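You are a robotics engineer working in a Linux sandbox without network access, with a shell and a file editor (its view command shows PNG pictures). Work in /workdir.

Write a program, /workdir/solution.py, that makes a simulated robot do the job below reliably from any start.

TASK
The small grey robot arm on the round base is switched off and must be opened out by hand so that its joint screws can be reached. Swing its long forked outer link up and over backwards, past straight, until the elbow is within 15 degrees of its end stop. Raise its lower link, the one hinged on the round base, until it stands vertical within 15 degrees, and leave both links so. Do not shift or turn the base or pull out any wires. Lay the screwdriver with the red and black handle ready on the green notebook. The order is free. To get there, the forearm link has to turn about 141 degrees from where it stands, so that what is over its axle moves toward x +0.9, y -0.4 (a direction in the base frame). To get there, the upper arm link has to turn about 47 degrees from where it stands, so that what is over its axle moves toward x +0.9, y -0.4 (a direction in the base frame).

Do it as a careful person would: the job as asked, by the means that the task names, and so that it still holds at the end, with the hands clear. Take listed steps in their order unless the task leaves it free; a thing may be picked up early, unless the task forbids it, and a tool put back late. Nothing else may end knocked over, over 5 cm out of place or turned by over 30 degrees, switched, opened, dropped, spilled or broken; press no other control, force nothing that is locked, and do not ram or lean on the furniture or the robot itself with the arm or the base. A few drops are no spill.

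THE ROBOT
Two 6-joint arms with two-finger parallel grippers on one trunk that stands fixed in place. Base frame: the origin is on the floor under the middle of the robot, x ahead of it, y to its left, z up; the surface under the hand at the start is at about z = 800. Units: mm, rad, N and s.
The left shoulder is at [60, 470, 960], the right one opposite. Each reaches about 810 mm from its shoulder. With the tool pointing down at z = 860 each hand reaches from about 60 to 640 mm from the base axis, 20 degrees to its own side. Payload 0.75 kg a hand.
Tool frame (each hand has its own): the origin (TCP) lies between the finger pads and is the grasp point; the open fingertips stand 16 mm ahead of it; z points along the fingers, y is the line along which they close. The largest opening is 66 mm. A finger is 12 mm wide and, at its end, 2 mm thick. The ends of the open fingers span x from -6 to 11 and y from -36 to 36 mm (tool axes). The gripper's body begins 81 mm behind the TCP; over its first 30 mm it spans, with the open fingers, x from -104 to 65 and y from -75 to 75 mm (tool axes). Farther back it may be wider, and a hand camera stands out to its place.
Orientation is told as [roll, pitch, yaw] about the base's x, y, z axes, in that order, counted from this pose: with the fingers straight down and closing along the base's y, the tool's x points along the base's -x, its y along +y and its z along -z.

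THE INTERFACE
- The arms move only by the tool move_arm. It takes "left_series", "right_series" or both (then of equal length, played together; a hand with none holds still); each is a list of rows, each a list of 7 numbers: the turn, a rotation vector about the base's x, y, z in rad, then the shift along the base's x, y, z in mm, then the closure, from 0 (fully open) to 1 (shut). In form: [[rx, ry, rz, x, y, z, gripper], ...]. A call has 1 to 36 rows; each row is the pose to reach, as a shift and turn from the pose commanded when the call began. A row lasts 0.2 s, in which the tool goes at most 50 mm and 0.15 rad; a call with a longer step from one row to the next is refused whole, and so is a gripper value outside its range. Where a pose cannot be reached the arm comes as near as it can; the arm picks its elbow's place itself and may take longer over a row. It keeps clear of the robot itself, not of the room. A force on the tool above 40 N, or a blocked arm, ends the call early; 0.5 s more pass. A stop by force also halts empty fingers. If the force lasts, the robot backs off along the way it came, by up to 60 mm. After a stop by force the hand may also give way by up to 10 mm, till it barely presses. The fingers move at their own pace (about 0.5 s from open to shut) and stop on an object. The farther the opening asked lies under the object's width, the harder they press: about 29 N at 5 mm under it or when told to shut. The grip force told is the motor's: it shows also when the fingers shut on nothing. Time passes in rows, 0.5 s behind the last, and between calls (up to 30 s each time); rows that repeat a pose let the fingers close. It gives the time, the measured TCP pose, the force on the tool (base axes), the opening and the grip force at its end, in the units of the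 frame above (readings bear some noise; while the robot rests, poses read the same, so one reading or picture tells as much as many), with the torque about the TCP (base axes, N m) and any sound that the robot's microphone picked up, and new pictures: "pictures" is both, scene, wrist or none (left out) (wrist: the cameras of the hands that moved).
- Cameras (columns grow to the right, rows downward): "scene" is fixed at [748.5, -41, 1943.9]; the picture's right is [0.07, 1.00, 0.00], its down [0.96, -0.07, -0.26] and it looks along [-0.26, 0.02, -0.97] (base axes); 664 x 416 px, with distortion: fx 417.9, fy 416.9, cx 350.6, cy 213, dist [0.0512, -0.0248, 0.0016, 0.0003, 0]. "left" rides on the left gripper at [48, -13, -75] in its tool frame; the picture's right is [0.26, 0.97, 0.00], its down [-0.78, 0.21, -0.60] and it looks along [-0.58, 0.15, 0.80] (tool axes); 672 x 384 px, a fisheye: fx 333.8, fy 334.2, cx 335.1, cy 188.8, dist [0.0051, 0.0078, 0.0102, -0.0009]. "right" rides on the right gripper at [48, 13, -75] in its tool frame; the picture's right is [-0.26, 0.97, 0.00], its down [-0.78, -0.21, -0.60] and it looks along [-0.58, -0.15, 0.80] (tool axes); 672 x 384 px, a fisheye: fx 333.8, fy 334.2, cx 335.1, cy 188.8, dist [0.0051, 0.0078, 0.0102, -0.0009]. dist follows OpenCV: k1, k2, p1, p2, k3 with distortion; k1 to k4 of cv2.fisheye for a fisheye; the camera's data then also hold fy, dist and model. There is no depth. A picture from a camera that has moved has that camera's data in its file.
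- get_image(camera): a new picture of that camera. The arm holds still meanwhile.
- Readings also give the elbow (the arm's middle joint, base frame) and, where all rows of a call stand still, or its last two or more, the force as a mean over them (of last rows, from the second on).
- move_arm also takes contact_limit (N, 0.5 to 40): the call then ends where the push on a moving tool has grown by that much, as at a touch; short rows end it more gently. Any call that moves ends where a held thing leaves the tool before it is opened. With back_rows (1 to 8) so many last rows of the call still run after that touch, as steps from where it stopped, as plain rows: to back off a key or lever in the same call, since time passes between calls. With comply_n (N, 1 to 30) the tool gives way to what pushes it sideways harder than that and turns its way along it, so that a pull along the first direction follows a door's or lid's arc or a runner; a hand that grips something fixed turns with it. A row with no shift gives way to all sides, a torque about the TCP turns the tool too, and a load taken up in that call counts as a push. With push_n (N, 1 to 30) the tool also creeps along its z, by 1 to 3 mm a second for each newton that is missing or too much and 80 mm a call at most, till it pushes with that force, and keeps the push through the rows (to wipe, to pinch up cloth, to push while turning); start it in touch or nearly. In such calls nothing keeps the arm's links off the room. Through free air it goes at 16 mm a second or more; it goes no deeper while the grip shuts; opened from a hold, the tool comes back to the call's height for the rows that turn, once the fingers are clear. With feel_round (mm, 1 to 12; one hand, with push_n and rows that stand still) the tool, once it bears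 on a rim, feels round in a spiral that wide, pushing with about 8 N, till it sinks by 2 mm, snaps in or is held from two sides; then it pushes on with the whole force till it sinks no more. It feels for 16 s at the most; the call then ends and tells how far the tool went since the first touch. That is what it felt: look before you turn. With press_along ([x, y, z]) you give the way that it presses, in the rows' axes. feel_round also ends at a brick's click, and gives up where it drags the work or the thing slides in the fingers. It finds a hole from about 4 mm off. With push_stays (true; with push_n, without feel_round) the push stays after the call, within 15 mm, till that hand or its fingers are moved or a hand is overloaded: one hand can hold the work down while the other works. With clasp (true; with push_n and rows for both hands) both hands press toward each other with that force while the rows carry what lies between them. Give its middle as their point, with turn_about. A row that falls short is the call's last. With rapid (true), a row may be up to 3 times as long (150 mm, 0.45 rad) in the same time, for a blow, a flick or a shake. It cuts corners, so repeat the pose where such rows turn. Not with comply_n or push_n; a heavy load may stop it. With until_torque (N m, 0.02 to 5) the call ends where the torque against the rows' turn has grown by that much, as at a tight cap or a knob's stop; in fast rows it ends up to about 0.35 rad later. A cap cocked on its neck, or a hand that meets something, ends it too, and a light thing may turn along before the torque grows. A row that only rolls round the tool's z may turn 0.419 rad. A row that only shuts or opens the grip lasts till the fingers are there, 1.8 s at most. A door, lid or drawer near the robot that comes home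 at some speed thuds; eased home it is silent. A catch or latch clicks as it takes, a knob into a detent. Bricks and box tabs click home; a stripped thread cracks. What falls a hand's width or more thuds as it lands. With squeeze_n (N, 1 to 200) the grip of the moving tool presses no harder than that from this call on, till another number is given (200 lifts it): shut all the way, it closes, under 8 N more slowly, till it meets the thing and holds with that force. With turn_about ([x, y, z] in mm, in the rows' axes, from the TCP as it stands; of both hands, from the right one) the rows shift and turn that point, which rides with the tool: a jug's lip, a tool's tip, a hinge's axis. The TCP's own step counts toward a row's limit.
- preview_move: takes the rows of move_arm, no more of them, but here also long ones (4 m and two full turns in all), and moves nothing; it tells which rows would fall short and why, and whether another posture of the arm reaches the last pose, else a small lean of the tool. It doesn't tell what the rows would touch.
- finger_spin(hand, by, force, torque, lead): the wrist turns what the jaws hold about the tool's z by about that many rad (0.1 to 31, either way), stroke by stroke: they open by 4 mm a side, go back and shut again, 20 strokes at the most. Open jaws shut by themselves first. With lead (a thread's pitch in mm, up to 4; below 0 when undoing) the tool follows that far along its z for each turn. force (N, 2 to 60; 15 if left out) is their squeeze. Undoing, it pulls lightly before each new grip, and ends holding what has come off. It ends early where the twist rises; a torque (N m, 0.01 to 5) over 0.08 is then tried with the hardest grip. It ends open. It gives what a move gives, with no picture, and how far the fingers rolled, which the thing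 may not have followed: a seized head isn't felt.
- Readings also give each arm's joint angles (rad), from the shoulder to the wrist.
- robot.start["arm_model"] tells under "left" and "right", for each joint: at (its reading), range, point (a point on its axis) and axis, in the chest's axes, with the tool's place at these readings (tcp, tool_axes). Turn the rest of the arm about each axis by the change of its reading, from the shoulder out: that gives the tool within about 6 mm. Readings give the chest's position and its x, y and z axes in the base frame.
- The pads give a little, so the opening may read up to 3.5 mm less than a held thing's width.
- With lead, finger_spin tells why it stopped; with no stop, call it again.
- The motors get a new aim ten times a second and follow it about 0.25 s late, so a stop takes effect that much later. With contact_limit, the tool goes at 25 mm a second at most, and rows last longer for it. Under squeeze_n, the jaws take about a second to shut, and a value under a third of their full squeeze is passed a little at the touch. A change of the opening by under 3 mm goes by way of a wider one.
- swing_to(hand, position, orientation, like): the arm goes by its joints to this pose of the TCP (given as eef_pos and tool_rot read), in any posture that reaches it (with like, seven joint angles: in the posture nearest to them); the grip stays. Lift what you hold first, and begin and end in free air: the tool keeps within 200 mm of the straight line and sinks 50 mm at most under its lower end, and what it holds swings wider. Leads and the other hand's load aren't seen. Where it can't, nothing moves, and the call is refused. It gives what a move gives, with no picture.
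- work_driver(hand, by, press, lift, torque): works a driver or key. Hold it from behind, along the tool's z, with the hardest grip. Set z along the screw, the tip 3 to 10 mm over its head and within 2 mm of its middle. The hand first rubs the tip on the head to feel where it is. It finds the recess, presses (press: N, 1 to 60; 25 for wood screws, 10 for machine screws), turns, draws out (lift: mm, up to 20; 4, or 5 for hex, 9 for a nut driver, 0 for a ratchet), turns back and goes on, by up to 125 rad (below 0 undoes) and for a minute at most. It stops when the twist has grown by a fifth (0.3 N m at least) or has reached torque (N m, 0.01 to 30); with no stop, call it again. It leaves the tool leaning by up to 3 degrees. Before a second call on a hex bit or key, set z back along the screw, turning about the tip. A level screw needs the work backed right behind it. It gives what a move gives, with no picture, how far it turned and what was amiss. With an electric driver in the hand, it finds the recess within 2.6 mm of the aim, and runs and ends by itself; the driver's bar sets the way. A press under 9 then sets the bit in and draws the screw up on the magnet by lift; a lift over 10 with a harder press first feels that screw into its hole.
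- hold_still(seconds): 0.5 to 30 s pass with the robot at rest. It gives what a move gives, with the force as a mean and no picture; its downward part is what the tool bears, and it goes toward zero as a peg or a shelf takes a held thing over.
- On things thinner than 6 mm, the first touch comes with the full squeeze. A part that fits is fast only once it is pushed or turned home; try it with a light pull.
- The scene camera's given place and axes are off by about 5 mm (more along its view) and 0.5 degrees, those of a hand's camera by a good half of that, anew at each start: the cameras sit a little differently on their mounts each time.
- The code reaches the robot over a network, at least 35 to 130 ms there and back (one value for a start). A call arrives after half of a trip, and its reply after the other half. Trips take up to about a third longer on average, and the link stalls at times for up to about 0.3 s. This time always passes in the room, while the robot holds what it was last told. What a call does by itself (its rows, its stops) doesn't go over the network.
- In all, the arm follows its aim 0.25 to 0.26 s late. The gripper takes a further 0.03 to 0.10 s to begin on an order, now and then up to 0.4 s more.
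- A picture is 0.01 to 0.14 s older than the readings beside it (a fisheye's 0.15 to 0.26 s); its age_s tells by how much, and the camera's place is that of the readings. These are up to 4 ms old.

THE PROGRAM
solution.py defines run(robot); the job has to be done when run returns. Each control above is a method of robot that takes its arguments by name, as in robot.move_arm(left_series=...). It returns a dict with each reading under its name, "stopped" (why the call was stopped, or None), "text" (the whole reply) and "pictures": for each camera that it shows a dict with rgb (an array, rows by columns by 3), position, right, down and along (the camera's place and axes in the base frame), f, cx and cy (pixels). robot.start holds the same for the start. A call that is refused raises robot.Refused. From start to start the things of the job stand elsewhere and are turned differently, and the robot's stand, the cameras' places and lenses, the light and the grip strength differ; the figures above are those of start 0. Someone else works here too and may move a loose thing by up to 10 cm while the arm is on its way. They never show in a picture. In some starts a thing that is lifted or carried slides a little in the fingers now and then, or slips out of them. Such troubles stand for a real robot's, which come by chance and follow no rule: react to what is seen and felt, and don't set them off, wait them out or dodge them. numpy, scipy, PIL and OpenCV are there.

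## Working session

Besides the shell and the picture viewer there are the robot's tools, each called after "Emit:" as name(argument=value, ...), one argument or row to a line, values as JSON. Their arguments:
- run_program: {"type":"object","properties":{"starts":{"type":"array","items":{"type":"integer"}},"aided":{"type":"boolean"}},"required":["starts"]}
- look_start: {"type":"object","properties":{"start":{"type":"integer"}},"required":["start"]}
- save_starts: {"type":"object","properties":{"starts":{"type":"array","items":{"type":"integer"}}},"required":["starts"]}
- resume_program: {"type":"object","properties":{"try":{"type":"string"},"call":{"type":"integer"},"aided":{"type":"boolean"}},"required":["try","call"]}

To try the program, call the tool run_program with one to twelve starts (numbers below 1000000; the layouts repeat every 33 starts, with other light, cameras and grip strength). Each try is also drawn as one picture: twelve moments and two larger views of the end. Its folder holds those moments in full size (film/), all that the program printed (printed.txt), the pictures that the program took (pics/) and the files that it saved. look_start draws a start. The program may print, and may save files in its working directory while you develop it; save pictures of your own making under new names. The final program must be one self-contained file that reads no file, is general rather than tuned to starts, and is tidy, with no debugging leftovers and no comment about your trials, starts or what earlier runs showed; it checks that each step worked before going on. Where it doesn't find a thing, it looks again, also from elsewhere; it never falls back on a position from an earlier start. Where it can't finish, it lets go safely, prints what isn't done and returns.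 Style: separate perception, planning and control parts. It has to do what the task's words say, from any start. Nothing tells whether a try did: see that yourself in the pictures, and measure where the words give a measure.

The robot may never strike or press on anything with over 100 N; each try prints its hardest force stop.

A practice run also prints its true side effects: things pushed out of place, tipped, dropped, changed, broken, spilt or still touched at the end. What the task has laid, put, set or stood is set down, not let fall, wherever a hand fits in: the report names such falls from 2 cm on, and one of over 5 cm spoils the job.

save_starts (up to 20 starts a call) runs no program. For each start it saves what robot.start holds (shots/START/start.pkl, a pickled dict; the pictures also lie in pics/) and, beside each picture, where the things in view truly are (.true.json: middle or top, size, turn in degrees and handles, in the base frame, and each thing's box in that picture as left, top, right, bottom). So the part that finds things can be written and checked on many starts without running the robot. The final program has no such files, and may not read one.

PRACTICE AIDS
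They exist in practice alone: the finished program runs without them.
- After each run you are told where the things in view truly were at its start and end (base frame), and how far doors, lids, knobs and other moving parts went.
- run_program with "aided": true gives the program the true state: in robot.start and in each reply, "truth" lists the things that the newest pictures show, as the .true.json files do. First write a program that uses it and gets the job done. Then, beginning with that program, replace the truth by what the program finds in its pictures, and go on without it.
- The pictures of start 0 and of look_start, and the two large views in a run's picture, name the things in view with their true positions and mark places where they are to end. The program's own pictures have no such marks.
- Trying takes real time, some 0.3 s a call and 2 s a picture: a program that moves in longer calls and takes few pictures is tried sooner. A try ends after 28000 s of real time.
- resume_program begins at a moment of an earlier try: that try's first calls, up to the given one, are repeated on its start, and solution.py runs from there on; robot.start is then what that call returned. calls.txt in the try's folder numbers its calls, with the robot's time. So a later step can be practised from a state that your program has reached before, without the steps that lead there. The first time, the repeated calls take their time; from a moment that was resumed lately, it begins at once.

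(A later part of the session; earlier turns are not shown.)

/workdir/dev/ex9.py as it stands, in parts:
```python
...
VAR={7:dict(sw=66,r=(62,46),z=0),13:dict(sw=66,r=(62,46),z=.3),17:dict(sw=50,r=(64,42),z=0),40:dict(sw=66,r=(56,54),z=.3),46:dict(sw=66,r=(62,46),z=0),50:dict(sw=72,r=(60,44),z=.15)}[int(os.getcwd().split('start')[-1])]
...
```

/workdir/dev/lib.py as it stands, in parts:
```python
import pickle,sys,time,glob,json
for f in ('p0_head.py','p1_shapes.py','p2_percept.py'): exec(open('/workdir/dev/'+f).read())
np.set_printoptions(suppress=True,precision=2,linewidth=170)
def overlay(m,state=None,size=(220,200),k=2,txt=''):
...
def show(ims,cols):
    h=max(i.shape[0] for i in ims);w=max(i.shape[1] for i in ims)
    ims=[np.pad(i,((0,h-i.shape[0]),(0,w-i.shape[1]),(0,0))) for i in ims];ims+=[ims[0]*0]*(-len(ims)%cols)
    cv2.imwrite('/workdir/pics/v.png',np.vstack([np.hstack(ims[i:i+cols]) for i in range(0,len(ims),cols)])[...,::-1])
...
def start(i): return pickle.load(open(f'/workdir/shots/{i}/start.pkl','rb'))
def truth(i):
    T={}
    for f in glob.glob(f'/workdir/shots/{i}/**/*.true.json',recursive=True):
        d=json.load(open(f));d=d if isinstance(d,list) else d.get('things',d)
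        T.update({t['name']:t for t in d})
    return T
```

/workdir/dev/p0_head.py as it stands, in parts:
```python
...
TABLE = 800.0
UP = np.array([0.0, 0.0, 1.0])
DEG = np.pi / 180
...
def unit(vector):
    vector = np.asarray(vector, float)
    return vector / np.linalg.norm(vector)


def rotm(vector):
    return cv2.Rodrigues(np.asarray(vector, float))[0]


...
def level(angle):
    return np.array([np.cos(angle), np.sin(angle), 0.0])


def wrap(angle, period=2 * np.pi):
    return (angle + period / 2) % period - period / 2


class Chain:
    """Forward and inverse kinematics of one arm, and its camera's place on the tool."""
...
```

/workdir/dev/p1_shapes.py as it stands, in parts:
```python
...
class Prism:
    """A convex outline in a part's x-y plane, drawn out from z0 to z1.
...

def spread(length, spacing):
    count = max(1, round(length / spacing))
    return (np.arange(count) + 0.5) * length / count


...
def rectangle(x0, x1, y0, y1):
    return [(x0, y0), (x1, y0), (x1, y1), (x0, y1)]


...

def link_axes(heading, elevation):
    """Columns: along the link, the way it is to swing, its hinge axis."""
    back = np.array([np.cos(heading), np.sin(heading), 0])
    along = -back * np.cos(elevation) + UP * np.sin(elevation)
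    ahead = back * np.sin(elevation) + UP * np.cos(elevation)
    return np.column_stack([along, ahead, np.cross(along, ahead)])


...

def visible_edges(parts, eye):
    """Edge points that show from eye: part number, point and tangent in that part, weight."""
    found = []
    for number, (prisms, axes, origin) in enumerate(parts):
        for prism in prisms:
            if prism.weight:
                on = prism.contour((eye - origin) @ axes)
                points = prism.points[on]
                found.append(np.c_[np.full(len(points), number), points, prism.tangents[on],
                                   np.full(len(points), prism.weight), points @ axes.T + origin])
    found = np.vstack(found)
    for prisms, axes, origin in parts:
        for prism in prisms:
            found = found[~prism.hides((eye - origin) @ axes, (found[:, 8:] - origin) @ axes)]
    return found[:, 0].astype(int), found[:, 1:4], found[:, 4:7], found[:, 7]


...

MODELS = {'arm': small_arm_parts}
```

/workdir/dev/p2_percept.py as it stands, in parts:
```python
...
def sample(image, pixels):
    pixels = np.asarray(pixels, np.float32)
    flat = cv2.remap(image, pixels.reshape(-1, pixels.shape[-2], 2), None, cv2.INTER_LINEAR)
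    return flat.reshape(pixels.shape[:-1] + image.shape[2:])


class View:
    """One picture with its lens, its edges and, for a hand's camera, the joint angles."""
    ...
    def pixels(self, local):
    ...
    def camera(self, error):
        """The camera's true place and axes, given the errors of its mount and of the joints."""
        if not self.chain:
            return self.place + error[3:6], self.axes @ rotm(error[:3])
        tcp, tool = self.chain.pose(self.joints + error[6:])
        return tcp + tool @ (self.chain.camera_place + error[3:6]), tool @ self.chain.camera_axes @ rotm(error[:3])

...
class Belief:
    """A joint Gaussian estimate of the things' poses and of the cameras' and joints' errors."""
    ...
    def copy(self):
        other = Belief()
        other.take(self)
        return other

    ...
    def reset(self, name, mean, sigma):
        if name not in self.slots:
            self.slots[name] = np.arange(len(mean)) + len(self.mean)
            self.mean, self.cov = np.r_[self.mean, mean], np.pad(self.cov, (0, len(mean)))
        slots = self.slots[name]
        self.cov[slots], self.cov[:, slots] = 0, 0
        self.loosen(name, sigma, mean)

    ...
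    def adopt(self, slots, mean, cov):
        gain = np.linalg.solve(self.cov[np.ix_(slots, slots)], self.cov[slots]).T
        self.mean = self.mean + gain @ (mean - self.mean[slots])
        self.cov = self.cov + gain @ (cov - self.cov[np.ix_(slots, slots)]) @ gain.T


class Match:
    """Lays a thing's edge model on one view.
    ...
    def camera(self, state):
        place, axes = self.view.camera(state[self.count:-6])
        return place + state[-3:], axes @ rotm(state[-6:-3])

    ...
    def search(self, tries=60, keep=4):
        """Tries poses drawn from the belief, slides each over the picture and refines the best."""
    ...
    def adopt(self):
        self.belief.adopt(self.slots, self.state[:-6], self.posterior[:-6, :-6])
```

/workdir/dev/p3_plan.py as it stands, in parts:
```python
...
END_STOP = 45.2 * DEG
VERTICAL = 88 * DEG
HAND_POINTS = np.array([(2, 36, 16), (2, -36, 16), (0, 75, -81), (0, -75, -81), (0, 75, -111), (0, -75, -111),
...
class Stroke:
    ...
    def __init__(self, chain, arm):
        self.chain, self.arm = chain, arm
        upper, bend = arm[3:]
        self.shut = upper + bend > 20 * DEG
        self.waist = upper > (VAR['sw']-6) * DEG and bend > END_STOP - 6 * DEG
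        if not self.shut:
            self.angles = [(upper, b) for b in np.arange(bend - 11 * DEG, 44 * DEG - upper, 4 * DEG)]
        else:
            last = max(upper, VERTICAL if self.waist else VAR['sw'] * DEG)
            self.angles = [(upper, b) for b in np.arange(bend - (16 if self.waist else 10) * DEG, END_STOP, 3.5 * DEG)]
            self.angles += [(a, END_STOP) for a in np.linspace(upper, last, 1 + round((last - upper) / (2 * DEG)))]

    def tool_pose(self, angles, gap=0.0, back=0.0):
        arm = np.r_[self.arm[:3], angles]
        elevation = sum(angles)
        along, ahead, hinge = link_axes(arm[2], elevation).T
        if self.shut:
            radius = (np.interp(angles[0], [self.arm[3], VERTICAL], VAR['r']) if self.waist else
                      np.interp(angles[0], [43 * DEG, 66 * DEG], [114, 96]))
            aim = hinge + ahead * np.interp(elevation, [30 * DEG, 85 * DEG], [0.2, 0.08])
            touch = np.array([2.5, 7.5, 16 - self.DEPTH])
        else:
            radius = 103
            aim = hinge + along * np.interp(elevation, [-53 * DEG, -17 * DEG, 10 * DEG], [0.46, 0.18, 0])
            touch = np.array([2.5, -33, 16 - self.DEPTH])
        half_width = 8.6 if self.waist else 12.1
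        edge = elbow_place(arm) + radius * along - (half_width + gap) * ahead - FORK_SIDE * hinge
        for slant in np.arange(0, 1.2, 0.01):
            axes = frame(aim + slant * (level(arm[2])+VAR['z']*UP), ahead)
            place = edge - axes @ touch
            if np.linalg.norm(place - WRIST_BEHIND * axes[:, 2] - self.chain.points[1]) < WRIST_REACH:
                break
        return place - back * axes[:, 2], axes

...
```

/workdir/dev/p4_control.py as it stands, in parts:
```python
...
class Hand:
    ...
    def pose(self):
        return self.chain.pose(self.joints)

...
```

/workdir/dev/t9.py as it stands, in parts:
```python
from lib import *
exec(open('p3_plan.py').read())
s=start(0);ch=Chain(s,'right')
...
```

View /workdir/pics/v.png

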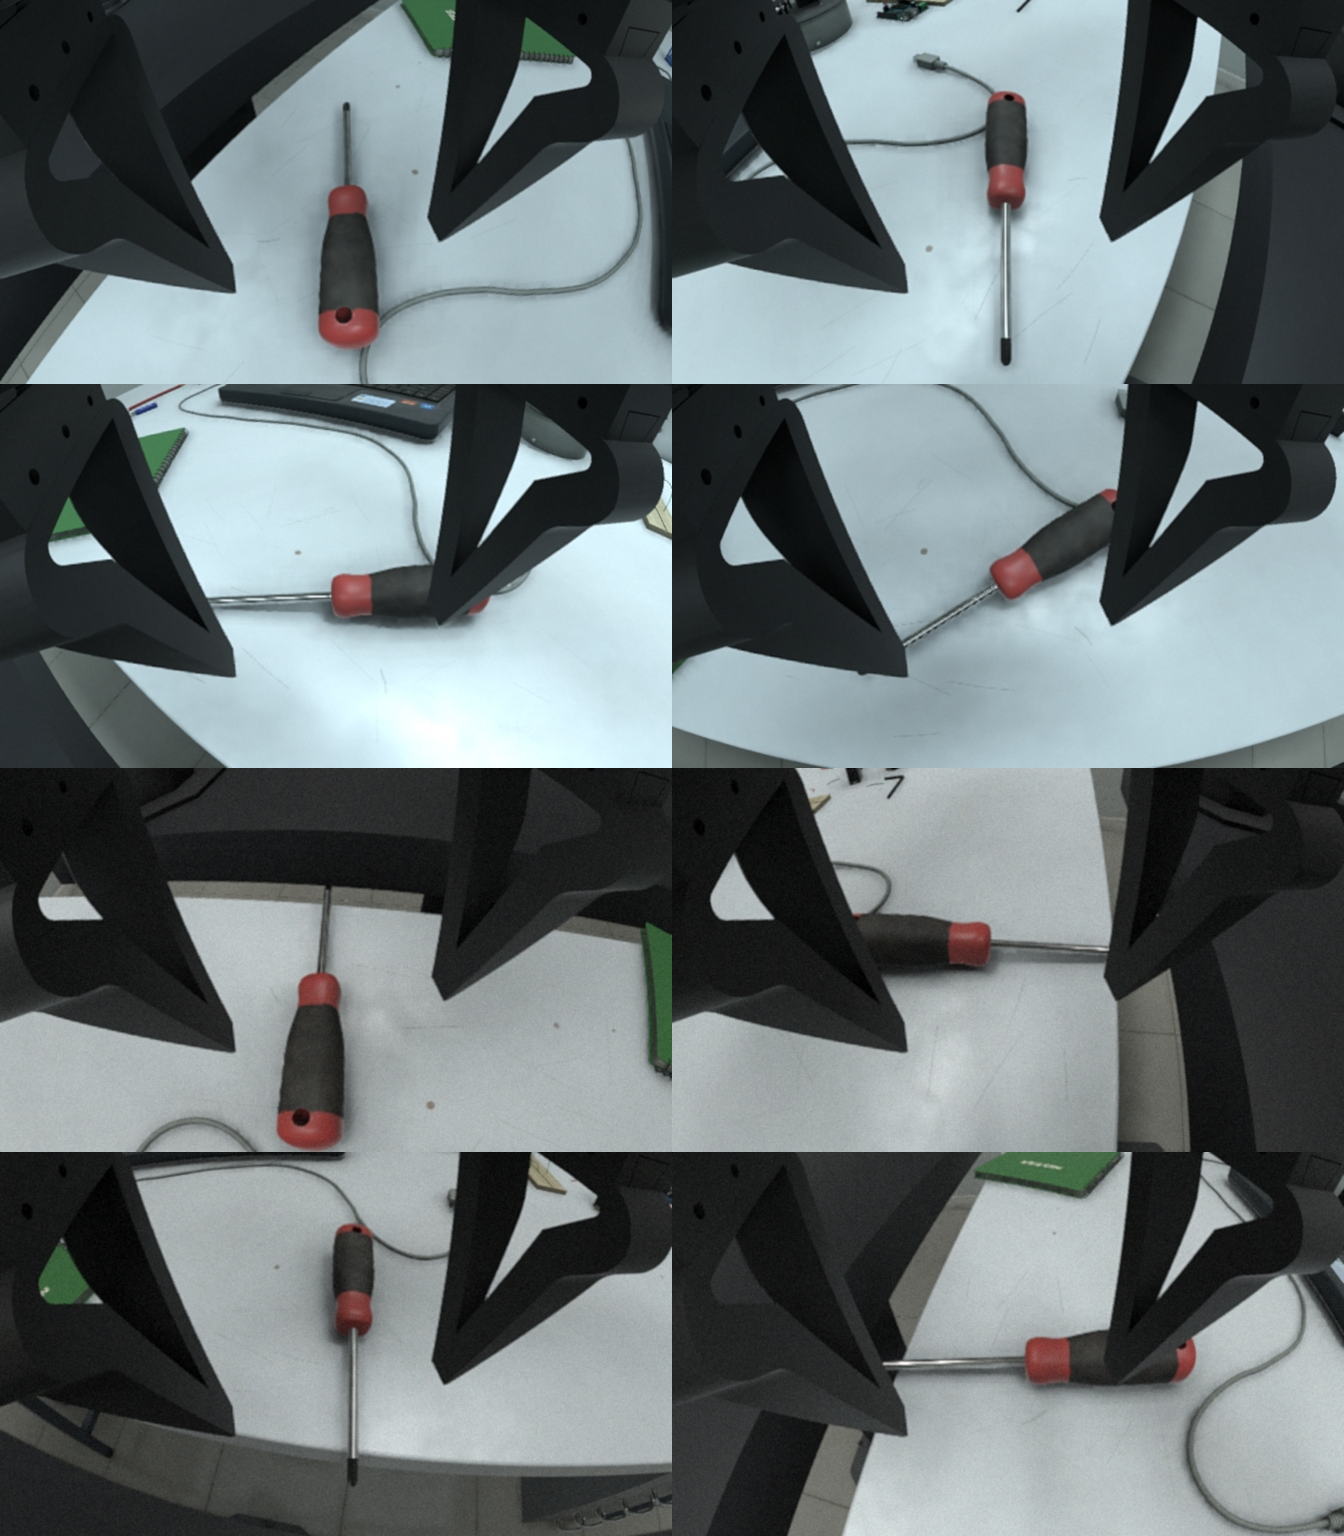

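```bash
cd /workdir/dev; python3 - <<'E'
s=open('p3_plan.py').read()
s=s.replace("(VAR['sw']-6) * DEG","HALF_RAISED - 6 * DEG").replace("VAR['sw'] * DEG","HALF_RAISED").replace("VAR['r']","[61, 46]").replace("+VAR['z']*UP"," + 0.2 * UP").replace("[43 * DEG, 66 * DEG]","[43 * DEG, HALF_RAISED]")
s=s.replace("VERTICAL = 88 * DEG","HALF_RAISED = 66 * DEG\nVERTICAL = 88 * DEG")
open('p3_plan.py','w').write(s)
E
cat > t10.py <<'E'
from lib import *
ims=[]
for st in(7,25,23):
    s,mean,cov,slots,log,T=pickle.load(open(f'../runs/010_start{st}/log.pkl','rb'));ch=Chain(s,'right')
    sd=T['cross screwdriver'];c=np.array(sd['centre'])+[0,0,.5];R=rotm(UP*sd['yaw']*DEG)
    for p,q in (log[0],log[-2]):
        v=View(p,ch,q);pl,ax=v.camera(mean[slots['right']])
        X,Y=np.meshgrid(np.arange(-140,140,.25),np.arange(-40,40,.25));P=c+np.stack([X,Y,0*X],-1)@R.T
        im=sample(v.rgb,v.pixels((P-pl)@ax)).copy()
        for x in range(-140,140,10): cv2.line(im,((x+140)*4,0),((x+140)*4,14 if x%50==0 else 7),(255,255,0))
        for y in range(-40,40,10): cv2.line(im,(0,(y+40)*4),(8,(y+40)*4),(255,255,0))
        if len(ims)%2 or len(ims)==0 or True: ims.append(im)
show([ims[i] for i in(0,1,3,5)],1)
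E
python3 t10.py
```

```text
(no output)
```

View /workdir/pics/v.png

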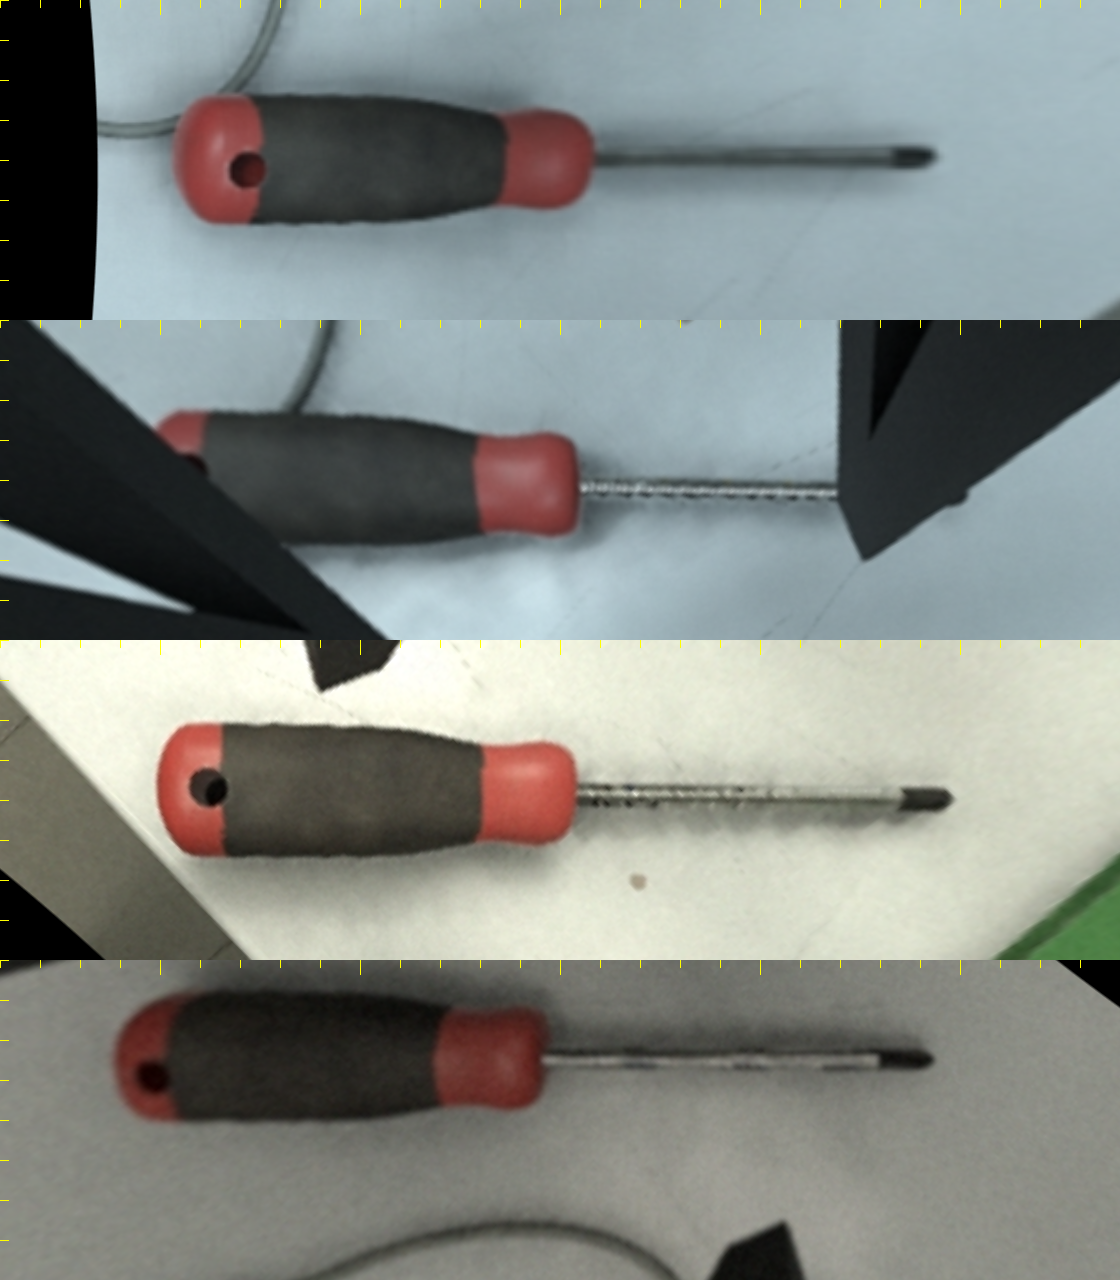

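```bash
cd /workdir/dev; python3 - <<'E'
s=open('p1_shapes.py').read()
s=s.replace('''def spread(length''','''class Lathe:
    """A profile (x, radius) turned about a part's x axis; `rings` are the x of its colour borders."""

    weight = 1.0

    def __init__(self, profile, rings, spacing=3.0):
        profile = np.array(profile, float)
        turns = np.arange(0, 360, 5) * DEG
        out = np.c_[np.zeros(len(turns)), np.cos(turns), np.sin(turns)]
        axis = np.array([1.0, 0, 0])
        rows = []
        for a, b in zip(profile, profile[1:]):
            dx, dr = unit(b - a)
            for t in spread(np.linalg.norm(b - a), spacing):
                x, radius = a + t * np.array([dx, dr])
                rows.append(np.c_[x * axis + radius * out, dx * axis + dr * out, dx * out - dr * axis])
        self.line_count = len(rows) * len(turns)
        for x in rings:
            rows.append(np.c_[x * axis + np.interp(x, *profile.T) * out, np.cross(axis, out), out][::3])
        self.points, self.tangents, self.normals = np.hsplit(np.vstack(rows), 3)
        self.turn_count = len(turns)

    def contour(self, eye):
        facing = ((eye - self.points) * self.normals).sum(1) / np.linalg.norm(eye - self.points, axis=1)
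        circles = facing[:self.line_count].reshape(-1, self.turn_count) > 0
        return np.r_[(circles != np.roll(circles, 1, 1)).ravel(), facing[self.line_count:] > 0.3]

    def hides(self, eye, points):
        return np.zeros(len(points), bool)


def spread(length''')
s=s.replace('''

def link_axes''','''
# The screwdriver's origin is the place on its handle at which it is gripped.
DRIVER_BUTT, DRIVER_TIP, DRIVER_RADIUS = -56.0, 145.0, 16.0
DRIVER_MIDDLE = (DRIVER_BUTT + DRIVER_TIP) / 2
DRIVER_SHAPES = [Lathe([(-56, 4), (-54.5, 10), (-51.5, 14), (-47, 16.2), (-5, 16.3), (5, 15.4), (15, 13.7), (25.5, 12.2),
                        (32, 11.8), (40, 12.7), (45, 12), (48, 9), (49, 3), (141, 3), (145, 1)], [-39.5, 25.5])]
BOOK_SIZE = np.array([210.0, 155.0])
BOOK_HEIGHT = 13.0
BOOK_PRISMS = [Prism(rectangle(-105, 105, -77.5, 77.5), 0, BOOK_HEIGHT, spacing=5.0)]


def link_axes''',1)
s=s.replace('''def visible_edges''','''def driver_parts(pose):
    """pose: x, y, yaw toward the tip, z, dip of the tip."""
    x, y, yaw, z, dip = pose
    return [(DRIVER_SHAPES, rotm(yaw * UP) @ rotm([0, dip, 0]), np.array([x, y, z]))]


def book_parts(pose):
    """pose: x, y, yaw of the long side."""
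    return [(BOOK_PRISMS, rotm(pose[2] * UP), np.array([*pose[:2], TABLE]))]


def visible_edges''')
s=s.replace("MODELS = {'arm': small_arm_parts}","MODELS = {'arm': small_arm_parts, 'driver': driver_parts, 'book': book_parts}")
open('p1_shapes.py','w').write(s)
s=open('p2_percept.py').read()
s+='''class TableMap:
    """A view drawn onto the table from above, as maps of red, green, dark and pale, each 0 to 1."""

    CELL = 3.0
    CORNER = np.array([120.0, -600.0])
    SHAPE = (180, 400)

    def __init__(self, belief, view):
        place, axes = view.camera(belief[view.source])
        cells = np.moveaxis(np.indices(self.SHAPE), 0, -1) * self.CELL + self.CORNER
        pixels = view.pixels((np.dstack([cells, np.full(self.SHAPE, TABLE + 15)]) - place) @ axes)
        seen = sample(view.free, pixels) > 0.99
        rgb = sample(cv2.GaussianBlur(view.rgb, (0, 0), 0.6), pixels).astype(np.float32)
        light = rgb.mean(2)
        white = np.median(rgb[seen & (light >= np.percentile(light[seen], 60))], axis=0) if seen.any() else 255
        red, green, blue = np.moveaxis(rgb / np.maximum(white, 1), -1, 0).astype(np.float32)
        total = red + green + blue + 0.15
        self.red = np.clip(((red - np.maximum(green, blue)) / total - 0.04) / 0.12, 0, 1) * seen
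        self.green = np.clip(((green - np.maximum(red, blue)) / total - 0.025) / 0.04, 0, 1) * seen
        plain = (1 - self.red) * (1 - self.green) * seen
        self.pale = np.clip((green - 0.5) / 0.15, 0, 1) * plain
        self.dark = plain - self.pale

    def _means(self, layer, yaw, *boxes):
        """For every cell, the layer's mean over boxes (x0, x1, y0, y1) laid there at this yaw."""
        half = int(np.hypot(*np.abs(boxes).reshape(-1, 2, 2).max((0, 2))) / self.CELL) + 2
        x, y = np.moveaxis((np.moveaxis(np.indices((2 * half + 1,) * 2), 0, -1) - half) * self.CELL
                           @ rotm(yaw * UP)[:2, :2], -1, 0)
        kernel = sum(np.clip(np.minimum.reduce([x - x0, x1 - x, y - y0, y1 - y]) / self.CELL + 0.5, 0, 1)
                     for x0, x1, y0, y1 in boxes)
        return cv2.filter2D(layer, -1, (kernel / kernel.sum()).astype(np.float32), borderType=cv2.BORDER_CONSTANT)

    def _best(self, score_at, yaws):
        scores = np.array([score_at(yaw) for yaw in yaws])
        k, *cell = np.unravel_index(scores.argmax(), scores.shape)
        return np.r_[self.CORNER + self.CELL * np.array(cell), yaws[k]], scores.max()

    def find_driver(self):
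        """Red cap, black grip and red collar in a row: x, y, yaw and a score up to 1."""
        def score_at(yaw):
            parts = [self._means(self.red, yaw, (-52, -43, -9, 9)), self._means(self.red, yaw, (29, 46, -8, 8)),
                     self._means(self.dark, yaw, (-33, 19, -9, 9))]
            beside = self._means(self.pale + self.green, yaw, (20, 50, 18, 26), (20, 50, -26, -18))
            shaft = (self._means(self.pale + self.green, yaw, (55, 140, 7, 13), (55, 140, -13, -7))
                     - self._means(self.pale + self.green, yaw, (55, 140, -2, 2)))
            return 0.45 * np.minimum.reduce(parts) + 0.1 * sum(parts) + 0.1 * beside + 0.15 * shaft
        return self._best(score_at, np.arange(0, 360, 6) * DEG)

    def find_book(self):
        """A green rectangle, which dark things may partly hide: x, y, yaw and the share of it that shows."""
        x, y = BOOK_SIZE / 2
        return self._best(lambda yaw: self._means(self.green - self.pale, yaw, (-x, x, -y, y)), np.arange(0, 180, 3) * DEG)

    def share(self, layer, pose, box):
        """The layer's mean over a box laid at pose (x, y, yaw)."""
        spots = np.moveaxis(np.mgrid[box[0]:box[1]:self.CELL, box[2]:box[3]:self.CELL], 0, -1)
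        cells = (spots @ rotm(pose[2] * UP)[:2, :2].T + pose[:2] - self.CORNER) / self.CELL
        return sample(layer, cells[..., ::-1]).mean()


'''
open('p2_percept.py','w').write(s)
E
cat > t11.py <<'E'
from lib import *
ims=[]
for i in range(int(sys.argv[1]),int(sys.argv[2])):
    s=start(i);T=truth(i);t=time.time();sd=T['cross screwdriver'];nb=T['notebook']
    v=View(s['pictures']['scene']);B=Belief();M=TableMap(B,v)
    d,ds=M.find_driver();b,bs=M.find_book()
    B.reset('driver',[*d,815.5,2*DEG],[5,5,4*DEG,2,2*DEG]);m=Match(B,v,'driver').search(10,2);m.adopt()
    B.reset('book',b,[5,5,3*DEG]);m2=Match(B,v,'book').search(6,1);m2.adopt()
    D=B['driver'];K=B['book'];mid=D[:2]+DRIVER_MIDDLE*level(D[2])[:2]
    x,y=((d[:2]-M.CORNER)/3).astype(int);M2=TableMap(B,v);M2.red[max(0,x-25):x+25,y-25:y+25]=0
    print(i,'%.2f (%.2f) %.2f'%(ds,M2.find_driver()[1],m.support),(mid-sd['centre'][:2]).round(0),round(wrap(D[2]-sd['yaw']*DEG)/DEG),round(wrap(d[2]-sd['yaw']*DEG)/DEG),'| %.2f %.2f'%(bs,m2.support),(K[:2]-nb['centre'][:2]).round(0),round(wrap(K[2]-(nb['yaw']+90)*DEG,np.pi)/DEG),'%.1fs'%(time.time()-t))
    ims+=[overlay(m,size=(110,110),k=1.5,txt=str(i)),overlay(m2,size=(135,135),k=1.22,txt=str(i))]
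show(ims,8)
E
export OMP_NUM_THREADS=1; python3 t11.py 16 33 > o2 & python3 t11.py 0 16 > o1; wait; cat o1 o2
```

```text
0 0.85 (0.32) 0.67 [  1. -11.] -1 -2 | 0.92 0.73 [-1. -8.] 0 2.5s
1 0.84 (0.29) 0.70 [-11. -12.] -2 -6 | 0.91 0.76 [ 2. -7.] 0 2.4s
2 0.83 (0.26) 0.60 [-2.  1.] -2 0 | 0.85 0.81 [-1.  4.] 0 2.4s
3 0.85 (0.27) 0.74 [-28.  -5.] -1 -1 | 0.94 0.63 [-25.  -3.] -1 2.3s
4 0.84 (0.31) 0.54 [10. -7.] 2 1 | 0.91 0.83 [ 8. -9.] 0 2.4s
5 0.82 (0.29) 0.69 [ 0. -2.] -2 -4 | 0.89 0.68 [-2.  0.] 1 2.4s
6 0.80 (0.28) 0.61 [ 5. -1.] 2 -2 | 0.86 0.63 [-1. -2.] 0 2.4s
7 0.85 (0.27) 0.64 [-2.  1.] -2 -2 | 0.87 0.57 [-4.  4.] -1 2.3s
8 0.90 (0.27) 0.60 [-4. -2.] -3 -5 | 0.88 0.59 [-6.  4.] 0 2.3s
9 0.83 (0.27) 0.60 [2. 0.] -2 -2 | 0.89 0.59 [ 4. -3.] 0 2.4s
10 0.82 (0.33) 0.31 [-7. 49.] -11 2 | 0.90 0.60 [ -6. -26.] 0 2.3s
11 0.83 (0.31) 0.57 [-2. -9.] -1 -1 | 0.86 0.84 [-2. -4.] 0 2.4s
12 0.81 (0.27) 0.60 [1. 9.] -1 0 | 0.87 0.60 [2. 7.] -1 2.4s
13 0.85 (0.30) 0.69 [1. 8.] 0 -1 | 0.89 0.68 [5. 8.] 0 2.4s
14 0.91 (0.30) 0.77 [-11. -12.] -1 0 | 0.91 0.63 [-9. -9.] 0 2.4s
15 0.88 (0.29) 0.78 [ -3. -16.] 0 -1 | 0.91 0.75 [  4. -13.] 0 2.4s
16 0.84 (0.30) 0.61 [-2.  1.] 2 2 | 0.89 0.61 [-4.  0.] -1 2.5s
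17 0.83 (0.27) 0.57 [ 9. -1.] 2 3 | 0.94 0.86 [10. -4.] -1 2.4s
18 0.81 (0.31) 0.40 [111.   7.] -179 179 | 0.92 0.76 [-2. -6.] 0 2.4s
19 0.83 (0.27) 0.60 [ 6. -7.] -3 -1 | 0.89 0.82 [ 4. -8.] 0 2.4s
20 0.84 (0.27) 0.61 [11. -1.] -2 -4 | 0.88 0.50 [10.  1.] 0 2.4s
21 0.83 (0.29) 0.66 [-3.  3.] 1 3 | 0.88 0.69 [ 1. -1.] 0 2.3s
22 0.84 (0.29) 0.63 [-7.  8.] -1 -1 | 0.88 0.75 [-1.  9.] -1 2.4s
23 0.83 (0.27) 0.68 [-5.  8.] -2 -3 | 0.87 0.50 [-3.  7.] -1 2.3s
24 0.85 (0.30) 0.65 [2. 3.] 1 2 | 0.92 0.72 [-3.  6.] 1 2.4s
25 0.84 (0.29) 0.63 [-0. -6.] 2 0 | 0.88 0.59 [ 7. -1.] 0 2.4s
26 0.88 (0.27) 0.67 [-4. -3.] 0 0 | 0.85 0.68 [-1. -3.] 0 2.4s
27 0.82 (0.29) 0.52 [-7.  9.] 1 1 | 0.86 0.79 [ 1. 14.] 0 2.4s
28 0.83 (0.27) 0.58 [ -0. -15.] -2 -3 | 0.84 0.52 [  2. -14.] -1 2.4s
29 0.86 (0.30) 0.64 [-11.  -1.] 1 3 | 0.93 0.87 [-9. -4.] 0 2.4s
30 0.90 (0.31) 0.69 [-16. -12.] 1 4 | 0.93 0.73 [ -8. -11.] 0 2.4s
31 0.84 (0.27) 0.57 [-6.  1.] -3 -3 | 0.89 0.57 [-9.  7.] 0 2.4s
32 0.83 (0.26) 0.23 [40. 86.] -174 179 | 0.82 0.74 [ 23. -13.] 0 2.4s
```

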